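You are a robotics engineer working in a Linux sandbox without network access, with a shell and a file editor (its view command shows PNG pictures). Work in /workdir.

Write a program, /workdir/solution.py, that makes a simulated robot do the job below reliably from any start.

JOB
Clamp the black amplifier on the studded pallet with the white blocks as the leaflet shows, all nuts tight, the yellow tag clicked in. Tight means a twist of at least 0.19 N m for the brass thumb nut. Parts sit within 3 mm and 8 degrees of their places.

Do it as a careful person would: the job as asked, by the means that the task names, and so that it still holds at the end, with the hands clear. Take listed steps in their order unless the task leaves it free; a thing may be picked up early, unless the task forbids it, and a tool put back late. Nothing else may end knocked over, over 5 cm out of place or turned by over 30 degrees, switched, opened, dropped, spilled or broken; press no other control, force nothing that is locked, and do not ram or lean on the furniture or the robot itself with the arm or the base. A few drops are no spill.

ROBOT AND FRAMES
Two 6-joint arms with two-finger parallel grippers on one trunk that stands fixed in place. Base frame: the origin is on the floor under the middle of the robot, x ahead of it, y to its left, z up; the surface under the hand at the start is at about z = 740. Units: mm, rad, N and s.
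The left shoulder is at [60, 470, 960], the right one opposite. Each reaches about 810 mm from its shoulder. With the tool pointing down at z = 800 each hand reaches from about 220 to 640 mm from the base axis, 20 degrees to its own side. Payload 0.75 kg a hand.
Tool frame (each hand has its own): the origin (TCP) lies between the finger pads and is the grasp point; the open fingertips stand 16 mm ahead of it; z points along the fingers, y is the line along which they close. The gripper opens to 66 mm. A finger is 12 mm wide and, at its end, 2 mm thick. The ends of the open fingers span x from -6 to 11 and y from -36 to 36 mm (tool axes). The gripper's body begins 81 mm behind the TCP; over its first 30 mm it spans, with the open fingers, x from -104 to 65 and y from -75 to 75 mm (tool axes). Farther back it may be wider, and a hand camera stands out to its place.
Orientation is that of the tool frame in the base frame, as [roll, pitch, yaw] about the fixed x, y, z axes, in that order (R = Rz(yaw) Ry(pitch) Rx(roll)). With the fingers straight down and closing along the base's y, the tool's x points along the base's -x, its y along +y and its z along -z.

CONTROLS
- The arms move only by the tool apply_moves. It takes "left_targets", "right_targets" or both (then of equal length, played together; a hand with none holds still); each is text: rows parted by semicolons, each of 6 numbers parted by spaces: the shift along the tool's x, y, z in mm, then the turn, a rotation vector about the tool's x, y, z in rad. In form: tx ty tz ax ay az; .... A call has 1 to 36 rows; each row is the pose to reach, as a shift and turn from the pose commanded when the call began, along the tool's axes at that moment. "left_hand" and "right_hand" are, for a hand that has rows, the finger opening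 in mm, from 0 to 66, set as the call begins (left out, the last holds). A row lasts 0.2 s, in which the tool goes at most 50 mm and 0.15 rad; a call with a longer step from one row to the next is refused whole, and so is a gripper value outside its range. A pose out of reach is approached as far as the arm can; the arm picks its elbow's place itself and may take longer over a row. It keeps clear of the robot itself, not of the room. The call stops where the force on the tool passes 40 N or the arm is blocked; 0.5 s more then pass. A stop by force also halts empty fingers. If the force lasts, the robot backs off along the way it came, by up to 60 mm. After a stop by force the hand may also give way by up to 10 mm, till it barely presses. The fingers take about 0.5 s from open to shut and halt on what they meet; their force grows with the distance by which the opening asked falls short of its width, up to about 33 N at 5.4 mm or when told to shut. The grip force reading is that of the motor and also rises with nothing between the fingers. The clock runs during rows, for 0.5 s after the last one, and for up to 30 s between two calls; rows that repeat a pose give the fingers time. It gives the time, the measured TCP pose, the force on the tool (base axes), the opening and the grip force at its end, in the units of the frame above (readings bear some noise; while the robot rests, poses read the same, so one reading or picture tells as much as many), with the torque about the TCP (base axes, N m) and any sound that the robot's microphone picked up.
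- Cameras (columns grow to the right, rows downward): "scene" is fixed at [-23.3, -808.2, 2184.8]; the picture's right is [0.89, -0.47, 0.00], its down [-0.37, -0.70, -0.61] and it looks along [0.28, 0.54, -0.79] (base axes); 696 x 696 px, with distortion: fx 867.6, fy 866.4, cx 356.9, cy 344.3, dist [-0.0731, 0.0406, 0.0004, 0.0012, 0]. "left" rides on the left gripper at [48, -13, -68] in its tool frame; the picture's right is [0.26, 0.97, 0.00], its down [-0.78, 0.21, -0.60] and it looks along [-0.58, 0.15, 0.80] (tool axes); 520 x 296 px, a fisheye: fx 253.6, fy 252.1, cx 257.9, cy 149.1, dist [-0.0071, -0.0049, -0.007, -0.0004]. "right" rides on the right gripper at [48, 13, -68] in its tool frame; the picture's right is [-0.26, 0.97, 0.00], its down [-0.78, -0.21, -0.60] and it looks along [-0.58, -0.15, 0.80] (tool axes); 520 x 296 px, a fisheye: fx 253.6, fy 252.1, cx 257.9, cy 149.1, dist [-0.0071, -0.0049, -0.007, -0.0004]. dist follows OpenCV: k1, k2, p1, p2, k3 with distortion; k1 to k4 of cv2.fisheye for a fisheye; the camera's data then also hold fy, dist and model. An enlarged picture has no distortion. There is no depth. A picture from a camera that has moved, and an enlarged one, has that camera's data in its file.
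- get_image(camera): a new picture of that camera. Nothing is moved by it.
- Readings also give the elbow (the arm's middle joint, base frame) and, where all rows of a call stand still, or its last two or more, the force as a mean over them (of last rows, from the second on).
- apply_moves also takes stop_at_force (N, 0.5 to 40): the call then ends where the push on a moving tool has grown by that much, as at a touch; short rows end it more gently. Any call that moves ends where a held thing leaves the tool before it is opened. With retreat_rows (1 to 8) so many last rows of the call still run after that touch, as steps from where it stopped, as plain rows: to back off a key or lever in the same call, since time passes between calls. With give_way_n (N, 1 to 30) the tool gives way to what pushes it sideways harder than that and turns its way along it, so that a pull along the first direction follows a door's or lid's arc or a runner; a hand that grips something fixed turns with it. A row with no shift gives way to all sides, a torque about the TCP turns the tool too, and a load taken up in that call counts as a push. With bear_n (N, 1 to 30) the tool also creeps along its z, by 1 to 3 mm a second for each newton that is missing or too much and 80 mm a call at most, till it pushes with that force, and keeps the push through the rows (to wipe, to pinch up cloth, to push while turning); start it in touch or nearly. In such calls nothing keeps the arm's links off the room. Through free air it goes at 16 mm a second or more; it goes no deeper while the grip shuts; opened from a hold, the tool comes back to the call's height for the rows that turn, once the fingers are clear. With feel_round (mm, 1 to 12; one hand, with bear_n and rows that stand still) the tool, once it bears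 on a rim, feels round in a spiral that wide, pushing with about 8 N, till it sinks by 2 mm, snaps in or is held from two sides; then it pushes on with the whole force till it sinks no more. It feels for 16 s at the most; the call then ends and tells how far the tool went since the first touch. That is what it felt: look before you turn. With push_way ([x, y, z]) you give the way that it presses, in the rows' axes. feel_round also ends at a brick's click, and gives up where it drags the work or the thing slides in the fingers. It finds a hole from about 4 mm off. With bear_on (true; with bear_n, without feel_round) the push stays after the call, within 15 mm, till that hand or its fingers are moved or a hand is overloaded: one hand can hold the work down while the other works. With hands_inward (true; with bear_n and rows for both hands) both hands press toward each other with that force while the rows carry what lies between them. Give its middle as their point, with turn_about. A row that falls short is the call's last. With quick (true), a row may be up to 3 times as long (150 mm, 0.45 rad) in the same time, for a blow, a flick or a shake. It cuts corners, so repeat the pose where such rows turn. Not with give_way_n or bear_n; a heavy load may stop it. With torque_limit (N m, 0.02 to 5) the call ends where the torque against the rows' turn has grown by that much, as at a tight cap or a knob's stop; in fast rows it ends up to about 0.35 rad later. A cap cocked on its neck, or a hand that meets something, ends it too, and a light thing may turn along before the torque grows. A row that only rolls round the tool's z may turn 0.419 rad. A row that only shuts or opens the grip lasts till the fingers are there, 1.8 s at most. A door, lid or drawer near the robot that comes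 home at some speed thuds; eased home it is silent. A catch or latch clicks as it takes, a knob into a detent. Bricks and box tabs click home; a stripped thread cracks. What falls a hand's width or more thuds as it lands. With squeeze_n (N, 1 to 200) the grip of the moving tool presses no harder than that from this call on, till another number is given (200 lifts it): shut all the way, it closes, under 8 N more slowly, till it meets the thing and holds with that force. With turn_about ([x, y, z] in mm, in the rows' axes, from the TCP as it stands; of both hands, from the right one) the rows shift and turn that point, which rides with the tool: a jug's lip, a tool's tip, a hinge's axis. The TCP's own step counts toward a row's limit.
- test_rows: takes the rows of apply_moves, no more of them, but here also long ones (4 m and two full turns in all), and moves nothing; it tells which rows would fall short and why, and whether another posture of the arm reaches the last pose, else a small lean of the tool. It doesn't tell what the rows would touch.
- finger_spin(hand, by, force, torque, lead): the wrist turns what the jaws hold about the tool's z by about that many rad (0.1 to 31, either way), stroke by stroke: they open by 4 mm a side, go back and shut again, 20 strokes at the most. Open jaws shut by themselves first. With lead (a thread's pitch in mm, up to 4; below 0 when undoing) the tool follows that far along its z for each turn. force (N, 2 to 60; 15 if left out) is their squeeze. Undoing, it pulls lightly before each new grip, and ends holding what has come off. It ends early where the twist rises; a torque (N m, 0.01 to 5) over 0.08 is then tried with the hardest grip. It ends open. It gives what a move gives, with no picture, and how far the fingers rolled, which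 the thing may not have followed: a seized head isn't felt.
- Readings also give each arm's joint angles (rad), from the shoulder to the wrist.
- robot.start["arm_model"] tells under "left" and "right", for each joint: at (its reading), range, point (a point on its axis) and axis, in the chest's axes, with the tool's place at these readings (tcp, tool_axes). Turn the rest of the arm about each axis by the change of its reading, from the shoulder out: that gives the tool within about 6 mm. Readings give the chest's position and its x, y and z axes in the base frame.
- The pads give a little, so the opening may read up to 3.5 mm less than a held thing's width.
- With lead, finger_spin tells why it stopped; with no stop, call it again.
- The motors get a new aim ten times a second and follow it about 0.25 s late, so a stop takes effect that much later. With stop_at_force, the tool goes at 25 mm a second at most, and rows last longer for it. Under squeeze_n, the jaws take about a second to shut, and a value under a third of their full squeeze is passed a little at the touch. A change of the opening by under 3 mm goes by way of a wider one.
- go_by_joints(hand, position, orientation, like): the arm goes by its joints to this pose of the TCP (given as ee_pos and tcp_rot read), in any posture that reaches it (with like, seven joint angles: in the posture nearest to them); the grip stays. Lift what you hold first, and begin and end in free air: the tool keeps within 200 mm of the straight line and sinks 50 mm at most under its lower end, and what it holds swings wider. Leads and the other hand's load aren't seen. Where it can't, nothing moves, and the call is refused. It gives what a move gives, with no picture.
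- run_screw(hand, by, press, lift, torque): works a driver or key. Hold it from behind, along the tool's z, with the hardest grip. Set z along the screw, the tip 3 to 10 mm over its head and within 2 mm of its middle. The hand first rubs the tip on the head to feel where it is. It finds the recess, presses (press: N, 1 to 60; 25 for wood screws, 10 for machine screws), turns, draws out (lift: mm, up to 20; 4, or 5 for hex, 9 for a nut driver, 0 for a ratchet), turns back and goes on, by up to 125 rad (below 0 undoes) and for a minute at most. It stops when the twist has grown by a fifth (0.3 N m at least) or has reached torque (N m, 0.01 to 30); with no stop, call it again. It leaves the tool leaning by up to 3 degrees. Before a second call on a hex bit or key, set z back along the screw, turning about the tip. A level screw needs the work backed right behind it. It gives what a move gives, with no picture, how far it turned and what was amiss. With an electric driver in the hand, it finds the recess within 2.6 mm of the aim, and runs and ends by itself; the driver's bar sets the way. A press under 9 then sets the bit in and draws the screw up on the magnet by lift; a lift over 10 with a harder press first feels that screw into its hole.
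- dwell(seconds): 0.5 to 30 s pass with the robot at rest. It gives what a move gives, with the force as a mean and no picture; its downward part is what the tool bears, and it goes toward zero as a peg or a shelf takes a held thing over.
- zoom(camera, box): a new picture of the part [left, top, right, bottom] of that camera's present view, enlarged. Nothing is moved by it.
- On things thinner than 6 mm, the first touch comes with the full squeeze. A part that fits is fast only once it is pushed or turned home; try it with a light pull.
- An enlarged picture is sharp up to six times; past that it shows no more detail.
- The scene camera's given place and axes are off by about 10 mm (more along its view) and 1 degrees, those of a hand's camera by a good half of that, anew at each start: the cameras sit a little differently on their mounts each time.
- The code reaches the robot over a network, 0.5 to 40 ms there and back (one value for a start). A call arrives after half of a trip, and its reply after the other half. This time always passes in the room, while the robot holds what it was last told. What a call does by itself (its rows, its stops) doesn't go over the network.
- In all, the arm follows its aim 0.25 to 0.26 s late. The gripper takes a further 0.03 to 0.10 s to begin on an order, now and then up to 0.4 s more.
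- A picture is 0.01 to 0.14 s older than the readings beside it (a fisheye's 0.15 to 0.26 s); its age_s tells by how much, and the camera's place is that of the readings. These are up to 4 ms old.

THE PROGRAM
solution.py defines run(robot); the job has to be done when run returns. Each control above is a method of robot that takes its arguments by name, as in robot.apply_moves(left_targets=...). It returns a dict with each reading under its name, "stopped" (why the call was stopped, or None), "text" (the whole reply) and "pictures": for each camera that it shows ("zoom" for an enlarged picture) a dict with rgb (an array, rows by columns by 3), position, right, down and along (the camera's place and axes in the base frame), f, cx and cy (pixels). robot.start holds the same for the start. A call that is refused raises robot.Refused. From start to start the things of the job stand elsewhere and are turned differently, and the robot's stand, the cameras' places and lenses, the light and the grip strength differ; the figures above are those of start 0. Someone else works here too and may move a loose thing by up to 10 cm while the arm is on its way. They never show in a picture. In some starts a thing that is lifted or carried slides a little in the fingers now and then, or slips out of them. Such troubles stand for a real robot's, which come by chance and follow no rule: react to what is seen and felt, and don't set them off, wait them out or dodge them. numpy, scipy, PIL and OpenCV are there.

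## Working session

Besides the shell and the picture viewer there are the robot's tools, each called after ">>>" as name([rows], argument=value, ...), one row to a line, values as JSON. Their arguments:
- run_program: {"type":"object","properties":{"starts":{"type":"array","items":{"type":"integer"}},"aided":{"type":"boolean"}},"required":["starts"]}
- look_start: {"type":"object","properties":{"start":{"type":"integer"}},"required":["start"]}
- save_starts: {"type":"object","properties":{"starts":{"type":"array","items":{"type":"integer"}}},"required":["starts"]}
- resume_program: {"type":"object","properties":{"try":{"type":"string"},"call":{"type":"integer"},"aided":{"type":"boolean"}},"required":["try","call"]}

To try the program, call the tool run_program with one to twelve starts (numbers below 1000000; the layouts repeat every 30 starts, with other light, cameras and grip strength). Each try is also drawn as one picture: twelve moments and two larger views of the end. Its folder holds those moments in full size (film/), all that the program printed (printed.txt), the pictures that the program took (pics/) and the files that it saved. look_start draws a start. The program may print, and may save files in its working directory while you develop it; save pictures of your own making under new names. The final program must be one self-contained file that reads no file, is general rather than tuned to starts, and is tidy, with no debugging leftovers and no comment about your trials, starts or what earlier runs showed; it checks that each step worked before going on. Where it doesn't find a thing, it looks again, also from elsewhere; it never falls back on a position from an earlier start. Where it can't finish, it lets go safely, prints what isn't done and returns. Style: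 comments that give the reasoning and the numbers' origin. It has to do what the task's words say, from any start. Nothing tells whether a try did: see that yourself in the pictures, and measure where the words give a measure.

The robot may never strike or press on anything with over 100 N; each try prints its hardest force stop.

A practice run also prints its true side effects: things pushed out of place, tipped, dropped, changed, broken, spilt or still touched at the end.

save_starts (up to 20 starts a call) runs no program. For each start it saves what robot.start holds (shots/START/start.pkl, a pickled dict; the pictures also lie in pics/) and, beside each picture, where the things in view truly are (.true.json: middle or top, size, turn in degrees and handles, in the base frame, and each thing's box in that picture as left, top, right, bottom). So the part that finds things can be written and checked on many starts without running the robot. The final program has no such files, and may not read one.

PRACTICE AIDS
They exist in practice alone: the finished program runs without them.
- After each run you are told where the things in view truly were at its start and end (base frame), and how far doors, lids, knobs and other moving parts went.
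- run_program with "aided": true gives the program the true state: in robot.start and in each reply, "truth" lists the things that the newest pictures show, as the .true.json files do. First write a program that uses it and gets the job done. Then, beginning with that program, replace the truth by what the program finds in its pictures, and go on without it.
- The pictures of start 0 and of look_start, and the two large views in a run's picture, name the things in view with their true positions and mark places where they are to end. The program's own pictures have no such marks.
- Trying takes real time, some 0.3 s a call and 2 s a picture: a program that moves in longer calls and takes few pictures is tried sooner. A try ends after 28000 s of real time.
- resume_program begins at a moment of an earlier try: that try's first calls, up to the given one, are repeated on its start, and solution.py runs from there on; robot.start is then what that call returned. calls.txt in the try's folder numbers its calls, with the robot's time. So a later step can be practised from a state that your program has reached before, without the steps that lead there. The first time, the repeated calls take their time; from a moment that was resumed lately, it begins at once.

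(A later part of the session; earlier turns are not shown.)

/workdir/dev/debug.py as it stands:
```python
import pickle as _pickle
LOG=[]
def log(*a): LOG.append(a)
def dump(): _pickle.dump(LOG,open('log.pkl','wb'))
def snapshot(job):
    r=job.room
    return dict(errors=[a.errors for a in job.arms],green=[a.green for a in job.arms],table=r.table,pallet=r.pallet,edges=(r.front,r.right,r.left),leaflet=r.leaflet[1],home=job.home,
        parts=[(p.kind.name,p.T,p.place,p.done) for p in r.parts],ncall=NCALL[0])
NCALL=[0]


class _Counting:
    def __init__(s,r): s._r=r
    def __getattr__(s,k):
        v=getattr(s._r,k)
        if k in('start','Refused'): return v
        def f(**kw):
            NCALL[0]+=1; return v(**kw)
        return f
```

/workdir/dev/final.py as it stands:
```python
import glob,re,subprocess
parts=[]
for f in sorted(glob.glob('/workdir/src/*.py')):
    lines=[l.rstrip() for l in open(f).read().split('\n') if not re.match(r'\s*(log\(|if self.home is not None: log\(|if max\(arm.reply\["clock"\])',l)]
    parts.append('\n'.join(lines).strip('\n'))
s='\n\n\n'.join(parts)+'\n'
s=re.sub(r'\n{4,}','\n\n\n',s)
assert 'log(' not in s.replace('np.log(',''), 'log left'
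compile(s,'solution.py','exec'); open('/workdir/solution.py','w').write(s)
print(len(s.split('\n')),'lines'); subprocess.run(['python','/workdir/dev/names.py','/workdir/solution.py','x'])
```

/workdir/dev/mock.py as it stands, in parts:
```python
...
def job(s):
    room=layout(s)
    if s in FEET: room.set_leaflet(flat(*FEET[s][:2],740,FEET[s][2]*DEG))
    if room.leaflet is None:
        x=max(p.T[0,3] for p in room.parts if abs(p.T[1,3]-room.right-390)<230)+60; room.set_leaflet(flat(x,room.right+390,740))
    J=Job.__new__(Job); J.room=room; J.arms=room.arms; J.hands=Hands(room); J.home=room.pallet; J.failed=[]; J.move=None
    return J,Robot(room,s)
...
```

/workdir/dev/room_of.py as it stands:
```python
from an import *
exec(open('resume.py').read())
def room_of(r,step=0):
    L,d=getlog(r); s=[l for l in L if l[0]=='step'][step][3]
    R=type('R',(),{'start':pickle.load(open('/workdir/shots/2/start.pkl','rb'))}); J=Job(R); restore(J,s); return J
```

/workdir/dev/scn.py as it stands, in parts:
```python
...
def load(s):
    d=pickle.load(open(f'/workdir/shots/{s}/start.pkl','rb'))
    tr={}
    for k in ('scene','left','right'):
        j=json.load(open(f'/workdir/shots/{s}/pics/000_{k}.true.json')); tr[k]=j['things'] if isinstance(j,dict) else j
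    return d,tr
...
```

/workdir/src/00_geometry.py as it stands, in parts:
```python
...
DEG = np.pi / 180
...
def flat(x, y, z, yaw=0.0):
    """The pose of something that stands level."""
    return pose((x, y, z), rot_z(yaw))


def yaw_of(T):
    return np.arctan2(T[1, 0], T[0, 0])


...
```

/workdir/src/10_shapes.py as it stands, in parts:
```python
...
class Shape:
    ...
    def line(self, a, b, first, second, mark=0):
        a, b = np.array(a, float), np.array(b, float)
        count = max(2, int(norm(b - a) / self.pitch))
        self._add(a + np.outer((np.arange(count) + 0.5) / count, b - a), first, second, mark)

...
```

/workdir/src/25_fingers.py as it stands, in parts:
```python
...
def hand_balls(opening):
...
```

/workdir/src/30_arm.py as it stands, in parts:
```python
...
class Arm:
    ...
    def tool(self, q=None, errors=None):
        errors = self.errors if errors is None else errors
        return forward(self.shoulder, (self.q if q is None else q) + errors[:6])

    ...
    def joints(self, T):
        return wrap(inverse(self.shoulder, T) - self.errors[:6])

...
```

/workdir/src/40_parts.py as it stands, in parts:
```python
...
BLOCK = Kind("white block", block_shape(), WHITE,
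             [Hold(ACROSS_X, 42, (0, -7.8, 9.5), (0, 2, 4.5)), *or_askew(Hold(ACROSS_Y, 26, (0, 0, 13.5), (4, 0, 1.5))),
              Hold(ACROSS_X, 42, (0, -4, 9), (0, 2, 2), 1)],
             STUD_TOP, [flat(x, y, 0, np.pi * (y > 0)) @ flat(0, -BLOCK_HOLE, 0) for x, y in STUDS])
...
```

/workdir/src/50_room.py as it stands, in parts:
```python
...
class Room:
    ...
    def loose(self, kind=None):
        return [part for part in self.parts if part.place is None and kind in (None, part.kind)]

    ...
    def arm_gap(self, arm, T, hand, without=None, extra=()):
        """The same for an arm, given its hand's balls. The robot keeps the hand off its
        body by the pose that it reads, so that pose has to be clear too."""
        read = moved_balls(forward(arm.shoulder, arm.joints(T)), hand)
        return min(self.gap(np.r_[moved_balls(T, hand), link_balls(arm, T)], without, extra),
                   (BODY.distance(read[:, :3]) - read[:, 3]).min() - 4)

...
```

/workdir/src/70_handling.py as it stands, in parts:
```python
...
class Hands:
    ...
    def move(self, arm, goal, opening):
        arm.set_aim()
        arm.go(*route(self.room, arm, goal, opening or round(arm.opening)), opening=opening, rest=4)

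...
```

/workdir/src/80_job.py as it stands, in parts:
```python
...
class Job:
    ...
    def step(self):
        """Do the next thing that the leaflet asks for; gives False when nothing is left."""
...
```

```bash
cd /workdir/dev; cat lay.py; cat > /tmp/d.py <<'EOF'
import sys; sys.argv=['x','9','0']
from fuzz2 import *
import room_of as ro
J,R=job(5); room=J.room
s=[l for l in pickle.load(open('/workdir/runs/032_start215/log.pkl','rb')) if l[0]=='step'][0][3]
print(room.leaflet[1][:3,3],s['leaflet'][:3,3],yaw_of(s['leaflet'])/DEG)
room.leaflet=(room.leaflet[0],s['leaflet'])
for a,e in zip(J.arms,s['errors']): a.errors=e
p=min(room.loose(BLOCK),key=lambda p:norm(p.T[:2,3]-(584,-137))); print(yaw_of(p.T)/DEG); p.T=flat(652,-79,740,yaw_of(p.T)-8*DEG)
for i in range(30):
    debug.LOG.clear(); J.move=None
    try:
        if not J.step(): break
    except Trouble as t:
        print(t); l=[l for l in debug.LOG if l[0]=='route'][-1]; print(l[:4],[(T[:3,3].round(),round(np.arccos(-T[2,2])/DEG)) for T in l[4]])
        arm=J.move.arm; pts=[arm.tool()]+l[4]; print(arm.load, arm.tool()[:3,3].round(), arm.q.round(2),[arm.joints(T).round(2) for T in l[4]])
        for a,b in zip(pts,pts[1:]): print([round(room.arm_gap(arm,arm.tool(q),hand_balls(42))) for q in arm.line(arm.joints(a),arm.joints(b),15)])
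        break
print(R.notes)
EOF
PYTHONPATH=.:$PYTHONPATH timeout 550 python /tmp/d.py; tail -45 ../runs/031_start215/calls.txt | cut -c1-150
```

```text
from scn import *
from debug import log
import builtins
EDGES={0:(198,-290),1:(198,-390),2:(198,-390),3:(198,-490),4:(248,-490),5:(248,-290),6:(248,-340),7:(248,-390),8:(248,-390),9:(248,-290),10:(248,-340),11:(298,-390),12:(198,-390),13:(248,-390),14:(248,-490),15:(248,-440),16:(248,-340),17:(248,-440),18:(198,-290),19:(198,-440),20:(248,-390),21:(198,-290),22:(248,-340),23:(248,-440),24:(198,-390),25:(248,-440),26:(198,-390),27:(198,-490),28:(198,-390),29:(198,-290)}
KINDS={'rest':REST,'amplifier':AMPLIFIER,'block':BLOCK,'nut':NUT,'tag':TAG}
def tpose(t):
    T=flat(t['centre'][0],t['centre'][1],t['foot_top_z'][0],t['yaw']*DEG)
    return T@flat(-7,0,12) if 'pallet' in t['name'] else T
def layout(s):
    d,tr=load(s); R=type('R',(),{'start':d}); S=[]; room=Room([Arm(R,'left',S),Arm(R,'right',S)])
    f,r=EDGES[s]; room.set_table(f,r,r+780); seen={}
    for k in tr:
        for t in tr[k]: seen[(t['name'],*t['centre'])]=t
    for t in seen.values():
        if 'pallet' in t['name']: room.set_pallet(tpose(t))
        if 'leaflet' in t['name']: room.set_leaflet(flat(*t['centre'][:2],740,t['yaw']*DEG+np.pi/2)@flat(-96,0,0))
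        for k in KINDS:
            if k in t['name']: room.parts.append(Part(KINDS[k],tpose(t)))
    return room
if __name__=='__main__':
    for s in range(30):
        room=layout(s); print(s,len(room.parts),len(room.furniture),end='; ')
total 0 0
[686. 100. 740.] [688.    54.   739.92] -4.000000000000001
-94.0
['D[-20, 10]1', 'rL0/0', 'rL15/15', 'aL8/8', 'bR15/15', 'bR0/0>', 'bL8/8', 'bR0/0>', 'bL8/8', 'PUSH28', 'bR38/38>', 'bL8/8', 'nR15/15', 'nL22/22', 'nR0/0>', 'nL8/8', 'nR8/8>', 'nL8/8', 'tL0/0', 'D[21, -10]1']
398 971.7 s get_image
399 979.5 s apply_moves
400 979.5 s get_image
401 979.7 s zoom
402 1007.3 s apply_moves
403 1007.3 s get_image
404 1009.1 s apply_moves
405 1011.4 s apply_moves
406 1012.5 s apply_moves
407 1013.7 s apply_moves
408 1016.2 s apply_moves
409 1018.8 s apply_moves
410 1022.4 s apply_moves
411 1022.4 s get_image
412 1030.2 s apply_moves
413 1030.2 s get_image
414 1030.4 s zoom
415 1058.2 s apply_moves
416 1058.2 s get_image
417 1060.0 s apply_moves
418 1062.4 s apply_moves
419 1063.5 s apply_moves
420 1064.7 s apply_moves
421 1067.2 s apply_moves
422 1069.8 s apply_moves
423 1073.3 s apply_moves
424 1073.4 s get_image
425 1080.9 s apply_moves
426 1080.9 s get_image
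427 1081.1 s zoom
428 1107.1 s apply_moves
429 1107.1 s get_image
430 1108.9 s apply_moves
431 1111.2 s apply_moves
432 1112.4 s apply_moves
433 1113.5 s apply_moves
434 1116.0 s apply_moves
435 1118.6 s apply_moves
436 1122.0 s apply_moves
437 1122.0 s get_image
438 1129.8 s apply_moves
439 1129.9 s get_image
440 1130.0 s zoom
441 1164.7 s apply_moves
442 1169.0 s apply_moves
```

```bash
cd /workdir; ls; ls dev; ls runs | tail -30; wc -l src/*
```

```text
dev
pics
runs
shots
solution.py
src
start0
a.png
an.py
an2.py
b.png
basic.py
build.sh
cad.py
cad_amplifier.png
cad_block.png
cad_nut.png
cad_pallet.py
cad_parts.py
cad_rest.png
cad_tag.png
cases.pkl
cases2.pkl
debug.py
e1.py
e2.py
e3.py
e4.py
e40.py
e41.py
e5.py
e6.py
e_common.py
ed.py
exp_drag.py
exp_drop.py
exp_torque.py
final.py
final_031.py
fuzz.py
fuzz2.py
idset.py
kin.py
lay.py
leaf.png
lib.py
m0.png
m12.png
m24.png
main.py
mk.py
mksn.py
mock.py
mont.py
names.py
pal.pkl
pl.py
r30.npy
rect.py
resume.py
room_of.py
scn.py
show.py
showlog.py
sim.py
sn.py
src_021
src_030
sv.py
t1.pkl
t1.py
t10.py
t11.py
t12.py
t13.py
t14.py
t15.py
t16.py
t17.py
t18.py
t19.py
t2.py
t20.py
t21.py
t22.py
t23.py
t3.py
t30.py
t31.py
t32.py
t33.py
t34.py
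t35.py
t36.py
t37.py
t38.py
t39.py
t4.py
t40.py
t41.py
t42.py
t43.py
t44.py
t45.py
t5.py
t6.py
t7.py
t8.py
t9.py
029_start158
029_start160
029_start163
029_start165
029_start168
029_start170
029_start174
030_start152
030_start155
030_start160
030_start163
030_start170
030_start174
030_start181
030_start184
031_start210
031_start211
031_start212
031_start213
031_start214
031_start215
031_start216
031_start217
031_start218
031_start219
031_start220
031_start221
032_start210
032_start215
032_start216
    90 src/00_geometry.py
   217 src/10_shapes.py
   179 src/20_vision.py
    86 src/25_fingers.py
   228 src/30_arm.py
    98 src/35_calibration.py
   104 src/40_parts.py
   317 src/50_room.py
    39 src/55_route.py
   255 src/60_finding.py
   487 src/70_handling.py
   201 src/80_job.py
  2301 total
```

```bash
cd /workdir; python dev/final.py; diff solution.py dev/final_031.py && echo same; ls runs/031_start215; cat runs/031_start215/printed.txt; wc -l runs/031_start215/calls.txt
```

```text
once: []
stored only: set()
unused in edges {'_eye'}
long lines []
2273 lines
same
calls.txt
film
film.png
pics
printed.txt
solution.py
Trouble: a white block isn't where it was
Trouble: the right hand has no free way
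Trouble: the right hand has no free way
Trouble: the right hand has no free way
Trouble: the right hand has no free way
Trouble: the right hand has no free way
Trouble: the right hand has no free way
Trouble: the right hand has no free way
Trouble: the right hand has no free way
Not done: fitting a white block, fitting a thumb nut, fitting a thumb nut, fitting a thumb nut, fitting a thumb nut, fitting a yellow tag, sliding the pallet back
442 runs/031_start215/calls.txt
```

```bash
cd /workdir; cat src/50_room.py src/55_route.py
```

```text
# ---------------------------------------------------------------------------
# What is where, and which moves keep clear of it.
# ---------------------------------------------------------------------------

# The board that the robot stands behind (its edge was found with test_rows).
BODY = Shape([[(-400, -900, 0), (198, 900, 838)]])


def link_balls(arm, T):
    """The upper arm and the forearm, with the motor near its end, for the tool at T."""
    q = inverse(arm.shoulder, T)
    elbow = arm.shoulder + UPPER_ARM * (rot_z(q[0]) @ rot_y(q[1] + BEND))[:, 2]
    wrist = T[:3, 3] - HAND * T[:3, 2]
    return np.r_[np.c_[np.linspace(arm.shoulder, elbow, 10), np.full(10, 45)],
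                 np.c_[np.linspace(elbow, wrist, 13), [45] * 4 + [32] * 5 + [48] * 3 + [40]]]


class Room:
    """The table, the pallet, the parts and the furniture, as far as they are known."""

    def __init__(self, arms):
        self.arms, self.parts = arms, []
        self.table, self.pallet, self.pallet_lost = TABLE, None, False
        self.front = self.right = self.left = None          # the table's edges
        self.shelf = self.leaflet = self.brink = None       # each a shape and its pose
        self.lost_at = None                                 # where a part was last seen
        self.glimpses = []                                  # the strange patches of the last search

    def set_table(self, front, right, left):
        self.front, self.right, self.left = front, right, left
        # A shelf's post stands against the table's right edge, 230 mm behind its front;
        # the shelf's boards lie well above and well below the table's top.
        self.shelf = (Shape([[(228, -40, -700), (272, 0, 1200)], [(228, -900, 235), (1000, 0, 1200)]]),
                      flat(front, right, self.table))
        # The brink is all that juts out before the table's front.
        self.brink = Shape([[(-900, -900, -1), (12, 900, PLATE + 1)]]), flat(front, 0, self.table)

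    def set_leaflet(self, foot):
        """foot lies in the middle of its front edge; it is 420 mm wide and leans back by 35 degrees."""
        self.leaflet = Shape([[(0, -210, -150), (200, 210, 320)]]), foot @ pose(rotation=rot_y(35 * DEG))

    def furniture(self):
        return [thing for thing in ((BODY, np.eye(4)), self.shelf, self.leaflet) if thing]

    def set_pallet(self, T):
        self.pallet, self.pallet_lost = flat(*T[:2, 3], self.table + PLATE, yaw_of(T)), False
        for part in self.parts:
            if part.place is not None:
                part.T = self.pallet @ part.place

    def on_table(self, point):
        shape, T = self.leaflet
        is_within = self.front < point[0] < 800 and self.right < point[1] < self.left       # no arm reaches farther
        return self.ground(point) > self.table or is_within and shape.distance(apply(inv(T), point + 30 * UP)) > 0

    def in_slot(self, kind, point):
        """A round part may roll into a hand slot of the pallet, and then lies lower and at any tilt."""
        x, y, _ = abs(apply(inv(self.pallet), point))
        return kind.is_round and x < 65 and abs(y - SLOT) < 16

    def ground(self, point):
        """The height at which a loose thing lies at this place."""
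        x, y, _ = apply(inv(self.pallet), point)
        if self.fitted(AMPLIFIER) and AMPLIFIER.shape.distance((x, y, AMP_TOP - 5)) < 0:
            return self.table + PLATE + REST_SEAT + AMP_TOP
        return self.table + PLATE * (PALLET.distance((x, y, -5)) < 0)

    def laid(self, kind, T, on_ground=True):
        """T, made to lie level in the nearest of the kind's stances, unless it is perched on something."""
        if kind.is_round and abs(T[2, 2]) < 0.9:
            T = T @ flat(0, 0, 0, np.arctan2(T[2, 1], T[2, 0]))
        stance = max(kind.stances, key=lambda stance: stance[2, :3] @ T[2, :3])
        level, ground = T @ inv(stance), self.ground(apply(T, kind.middle))
        if tilt_of(level) > 6 * DEG or level[2, 3] > ground + 7 or self.in_slot(kind, apply(T, kind.middle)):
            return T
        return flat(*level[:2, 3], ground if on_ground else level[2, 3], yaw_of(level)) @ stance

    def add(self, part):
        if part:
            self.parts.append(part)

    def drop(self, part):
        self.parts = [other for other in self.parts if other is not part]

    def lose(self, part):
        self.drop(part)
        self.lost_at = part.middle()

    def missing(self):
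        """The kinds of which too few are known."""
        known = [part.kind for part in self.parts + [arm.load for arm in self.arms if arm.load]]
        return [kind for kind in STEPS if known.count(kind) < len(kind.places)]

    def unexplained(self):
        """Where something of a missing part's colour was glimpsed."""
        colours, places = [kind.colour for kind in self.missing()], []
        for patch in self.glimpses:
            known = places + [part.middle() for part in self.parts if part.kind.colour == patch.kind.colour]
            is_new = all(norm(patch.place - other) > 12 + patch.kind.radius for other in known)
            if is_new and patch.kind.colour in colours:
                places.append(patch.place)
        return places

    def free_places(self, kind):
        return [place for place in kind.places
                if all(norm(place[:2, 3] - part.place[:2, 3]) > 10 for part in self.fitted(kind))]

    def loose(self, kind=None):
        return [part for part in self.parts if part.place is None and kind in (None, part.kind)]

    def fitted(self, kind=None):
        return [part for part in self.parts if part.place is not None and kind in (None, part.kind)]

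    def things(self, without=None):
        return [(PALLET, self.pallet)] + [(part.kind.shape, part.T) for part in self.parts if part is not without]

    def gap(self, some, without=None, extra=()):
        """The least room that the balls leave, less the margin that each kind of obstacle needs."""
        points, radii = some[:, :3], some[:, 3]
        height = points[:, 2] - radii - self.table
        gaps = [height.min() + 1]
        gaps += [(shape.distance(apply(inv(T), points)) - radii).min() - 10 for shape, T in self.furniture()]
        low = height < 100                                  # nothing on the table is taller
        for shape, T in self.things(without) + list(extra):
            near = low & (norm(points - T[:3, 3], axis=1) - radii < shape.extent + 20)
            if near.any():
                gaps.append((shape.distance(apply(inv(T), points[near])) - radii[near]).min())
        return min(gaps)

    def arm_gap(self, arm, T, hand, without=None, extra=()):
        """The same for an arm, given its hand's balls. The robot keeps the hand off its
        body by the pose that it reads, so that pose has to be clear too."""
        read = moved_balls(forward(arm.shoulder, arm.joints(T)), hand)
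        return min(self.gap(np.r_[moved_balls(T, hand), link_balls(arm, T)], without, extra),
                   (BODY.distance(read[:, :3]) - read[:, 3]).min() - 4)

    def roomy_opening(self, arm, T, width, part, at, need):
        """The widest opening at which the hand can come to T round the part, lying at at, and go again.
        A need below zero is for a part that is hemmed in: the fingers may then brush its neighbours."""
        for spare in (16, 10) if need >= 0 else (5,):
            opening = min(round(width + spare), OPEN)
            if all(self.arm_gap(arm, U, hand_balls(opening), part, [(part.kind.shape, at)]) > need
                   for U in (T, backed(T, 10), backed(T, 25), backed(T, 50), lifted(T, 15), lifted(T, 40))):
                return opening
        return None

    def free_spots(self, part, keep_free=()):
        """Level places where the part may wait, with room for the fingers round it."""
        radius = part.kind.radius
        grid = itertools.product(np.arange(self.front + radius + 15, 640, 30),
                                 np.arange(self.right + radius + 15, self.left - radius - 15, 30))
        spots = np.array([(x, y, self.table) for x, y in grid])
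        spots = spots[PALLET.distance(apply(inv(self.pallet), spots)) > radius + 12]
        if radius < 45 and not keep_free:
            spots = np.r_[spots, apply(self.pallet, [(x, y, 0) for x in (-108, 108) for y in (-90, -45, 0, 45, 90)]
                                       + [(x, y, 0) for x in (-60, 0, 60) for y in (-85, 85)])]
        posts = [(Shape(cylinders=PALLET.cylinders), self.pallet)]
        for shape, T in posts + self.things(part)[1:] + self.furniture() + list(keep_free):
            spots = spots[shape.distance(apply(inv(T), spots + 5 * UP)) > radius + 12]
        for place in self.unexplained():
            spots = spots[norm(spots - place, axis=1) > radius + 55]
        return spots


# ---------------------------------------------------------------------------
# Planning. Many parts lie where only a leaning hand gets at them, or beyond
# the arm that can fit them; those are put down on the way and taken anew.
# ---------------------------------------------------------------------------

Move = collections.namedtuple("Move", "part arm grasp width slant openings target is_last cost need")
REGRASP = 1.5           # putting a part down on the way counts as much as this strain


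def strains(room, kind, poses):
    """The strain by arm, pose of the part, spin and grasp."""
    spun = poses[:, None] @ kind.spins
    table = np.full((len(room.arms), *spun.shape[:2], len(kind.grasps)), np.inf, np.float32)
    rise = np.einsum("isj,gjk->isgk", spun[..., 2, :], kind.grasps)    # of the tool's axes, and its height
    # The jaws close level, unless the part is perched, and the hand comes from above.
    askew = abs(rise[..., 1])
    i, s, g = np.nonzero((askew < 0.2 + askew.min((1, 2), keepdims=True).clip(0, 0.4)) & (rise[..., 2] < -0.55))
    hand, floors = np.r_[hand_balls(30)[:12], GRIPPER], (poses[:, 2, :3] @ kind.points.T).min(1) + poses[:, 2, 3]
    is_high = (rise[i, s, g, :3] @ hand[:, :3].T - hand[:, 3]).min(1, initial=99) + rise[i, s, g, 3] > floors[i]
    i, s, g = i[is_high], s[is_high], g[is_high]
    for a, arm in enumerate(room.arms):
        table[a, i, s, g] = arm.strain(spun[i, s] @ kind.grasps[g])
    return table


def cheapest_chain(room, parts, goals, waits, need, barred):
    """The first move of the least awkward way from one of the parts to one of the goals.

    Costs come from the reach alone; clearance is checked only along the cheapest
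    way, and a grasp that fails is struck out.
    """
    kind = parts[0].kind
    poses = np.array([part.T for part in parts] + list(goals) + list(waits))
    first, ends = len(parts), len(parts) + len(goals)
    table, openings = strains(room, kind, poses), {}
    # Fitting needs a steady hand, a good view and a square grasp.
    table[:, first:ends] = 3 * table[:, first:ends] + np.where(kind.slants > 0, np.inf, kind.blindness)
    table += kind.tolls / 2                                 # it counts at both ends of a move
    for a, i, s, g in np.argwhere(np.isfinite(table[:, :first])):
        table[a, i, s, g] += 2 * REGRASP * barred(room.arms[a], parts[i], kind.spins[s] @ kind.grasps[g])
    # A part that waits on the pallet may be in the way there, and is seen less well.
    pause = np.array([REGRASP * (1.5 if room.ground(T[:3, 3]) > room.table else 1) for T in waits])
    used = np.nonzero(np.isfinite(table).any((0, 1, 2)))[0]
    cost = table.min(2)[..., used]
    for _ in range(400 if len(used) else 0):
        to_go = np.full(len(poses), np.inf, np.float32)
        to_go[first:ends] = 0
        for _ in range(4 if len(waits) else 0):
            held = (cost + to_go[:, None]).min(1)
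            to_go[ends:] = (cost[:, ends:] + held[:, None]).min((0, 2)) + pause
        held = (cost + to_go[:, None]).min(1)
        total = cost[:, :first] + held[:, None]
        if not np.isfinite(total.min()):
            break
        a, i, g = np.unravel_index(total.argmin(), total.shape)
        part, chain = parts[i], []
        while True:
            j = (cost[a, :, g] + to_go).argmin()
            chain += [(a, n, table[a, n, :, used[g]].argmin(), used[g]) for n in (i, j)]
            if j < ends:
                break
            i, (a, g) = j, np.unravel_index((cost[:, j] + held).argmin(), held.shape)
        for a, i, s, g in chain:
            if (a, i, s, g) not in openings:
                openings[a, i, s, g] = room.roomy_opening(
                    room.arms[a], poses[i] @ kind.spins[s] @ kind.grasps[g], kind.widths[g] + kind.slants[g],
                    part, poses[i], need if i < first else max(need, 1))
            if openings[a, i, s, g] is None:
                table[a, i, s, g] = np.inf
                cost[a, i] = table[a, i].min(0)[used]
        if all(openings[link] for link in chain):
            (a, _, take, g), (_, j, put, _) = chain[:2]
            return Move(part, room.arms[a], kind.spins[take] @ kind.grasps[g], kind.widths[g], kind.slants[g],
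                        [openings[link] for link in chain[:2]], poses[j] @ kind.spins[put] @ inv(kind.spins[take]),
                        j < ends, total.min(), need)
    return None


def lying_at(kind, stances, spots):
    """Poses of a part at the spots, in the stances and at every twelfth of a turn."""
    return [shifted(turn @ stance, spot) for stance in stances for spot in spots
            for turn in (TURNS[:1] if kind.is_round and abs(stance[2, 2]) > 0.99 else TURNS[::2])]


def plan(room, parts, goals, barred=lambda *_: False, needs=(2.2, 1.0, -0.5, -3)):
    """The next move that brings one of the parts (of one kind) towards one of the goals,
    with as much room for the fingers as can be had."""
    kind = parts[0].kind
    stances = kind.stances if any(tilt_of(part.T) > 20 * DEG for part in parts) else kind.stances[:1]
    for need in needs:
        move = cheapest_chain(room, parts, goals, [], need, barred)
        if move is None or move.cost > REGRASP + 0.3:
            spots = room.free_spots(parts[0] if len(parts) == 1 else Part(kind, None))
            for stop in (stop for part in parts for stop in part.stops):        # or it might go round in circles
                spots = spots[norm((spots - stop)[:, :2], axis=1) > 18]
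            # The spots that both arms reach best, on the pallet and off it, and some for either arm.
            far = np.array([[arm.radius(spot) for spot in spots] for arm in room.arms])
            chosen = [np.argsort(far.max(0))[:8], np.argsort(far.max(0) + 50 * (spots[:, 2] - room.table))[:14],
                      *np.argsort(abs(far - 450) + 0.5 * far[::-1], axis=1)[:, :6]]
            # A fallen part has many stances to be tried, so it gets fewer spots.
            chosen = np.unique(np.concatenate([some[::min(len(stances), 3)] for some in chosen]))
            waits = lying_at(kind, stances, spots[chosen])
            move = cheapest_chain(room, parts, goals, waits, need, barred)
        if move:
            return move
    return None


# A part that no grasp gets at is pushed with the shut fingertips to where one does.
Push = collections.namedtuple("Push", "part arm start shift outcome")


def dragged(middle, radius, point, shift):
    """The motion of a flat thing when a point of it is shifted. Its friction acts as if at
    three quarters of its radius (measured on the pallet), which sets how much it turns."""
    lever = (point - middle) * (1, 1, 0)
    turn = rot_z(np.cross(lever, shift)[2] / ((0.75 * radius) ** 2 + lever @ lever))
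    return pose(point + shift - turn @ point, turn)


def pushes(room, part, shift, aside):
    """The ways to push a part by a shift, on a line so far beside its middle; upright hands first."""
    kind, hand, way = part.kind, hand_balls(0), shift / norm(shift)
    point, heights = part.middle() + aside * np.cross(UP, way), apply(part.T, kind.points)[:, 2]
    path = [dragged(part.middle(), kind.radius, point, s * shift) @ part.T for s in (0, 0.4, 0.8, 1.1)]
    gaps = [room.gap(as_balls(apply(T, kind.points[heights > heights.min() + 2])), part) for T in path]
    if gaps[-1] < 0 or min(gaps) < min(gaps[0], 0) - 1 or not room.on_table(path[-1][:3, 3] + kind.radius * way):
        return
    for lean, arm, height, roll in itertools.product(
            (0, 0.3, 0.6, 0.85), room.arms, (heights.min() + 5, heights.max() - 4), (0, 1.57, -1.57)):
        T = inside = pointing((*point[:2], height), arm.heading(point), lean, roll) @ pose((-PAD, 0, -FINGER_TIP))
        while (kind.shape.distance(apply(inv(part.T) @ T, hand[:, :3])) - hand[:, 3]).min() < 4:
            T = shifted(T, -way)
        poses = np.array([backed(shifted(T, s * shift), back) for s in (0, 0.5, 1) for back in (0, 10, 25, 55)])
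        if (norm(T - inside) > 6 and arm.reaches(poses).all()
                and all(room.arm_gap(arm, U, hand, part) > 1.5 for U in poses)):
            yield Push(part, arm, T, shift, path[2])


def helpful_push(room, parts, goals):
    """The short push, if there is one, after which a part is easiest to move."""
    for length, part in itertools.product((28, 55), parts):
        options, T = [], part.T
        for turn, aside in itertools.product(TURNS[::2], (0, 0.6, -0.6)):
            for push in itertools.islice(pushes(room, part, length * turn[:3, 0], aside * part.kind.radius), 1):
                part.T = push.outcome
                move, part.T = plan(room, [part], goals, needs=[2.2]), T
                options += [(move.cost + abs(aside), push)] if move else []
        if options:
            return min(options, key=lambda option: option[0])[1]
    return None


def raised(arm, T, some, level):
    """T lifted till the balls are above the level, and drawn in if the arm needs that."""
    some = moved_balls(T, some)
    return arm.nearest(lifted(T, max(0, level - (some[:, 2] - some[:, 3]).min())))


def route(room, arm, goal, opening):
    """Poses that lead up, across and down to the goal. A load is carried as low as
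    is safe, in case it slips. Where the straight way is barred, the hand goes by
    way of a place in front of the robot and turns there, if need be only there."""
    some = hand_balls(opening)
    if arm.load:
        some = np.r_[hand_balls(round(arm.opening)), as_balls(apply(arm.hold, arm.load.kind.points))]

    def gap(a, b):
        poses = [arm.tool(q) for q in arm.line(arm.joints(a), arm.joints(b), 15)]
        return min(room.arm_gap(arm, T, some) for T in poses)

    start, options = arm.tool(), []
    hub = (330, 130 * arm.side, room.table)
    turns = [pointing(hub, arm.heading(hub), 0, np.clip(arm.joints(T)[5], -2.8, 2.8)) for T in (start, goal)]
    near = [shifted(T, (hub - T[:3, 3]) * (0.6, 0.6, 0)) for T in (start, goal)]
    wide = [T for T in (near[0], *turns, near[1]) if arm.reaches(raised(arm, T, some, room.table + 85))]
    # A moving tool strays by some 10 mm; at the ends only the room that is there can be asked for.
    first, last = (min(gap(T, T), 12) - 2 for T in (start, goal))
    for via, height in itertools.product(([], turns, wide), (45, 62, 82, 130) if arm.load else (85, 130)):
        poses = [raised(arm, T, some, room.table + height) for T in (start, *via, goal)]
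        spare = min(gap(start, poses[0]) - first, gap(poses[-1], goal) - last,
                    *(gap(a, b) - 12 for a, b in zip(poses, poses[1:])))
        options.append((spare, poses + [goal]))
        if spare >= 0:
            break
    spare, poses = max(options, key=lambda option: option[0])
    log("route", arm.name, spare, len(options), poses)
    if spare < min(first, 0) - 12:
        raise Trouble(f"the {arm.name} hand has no free way")
    return poses
```

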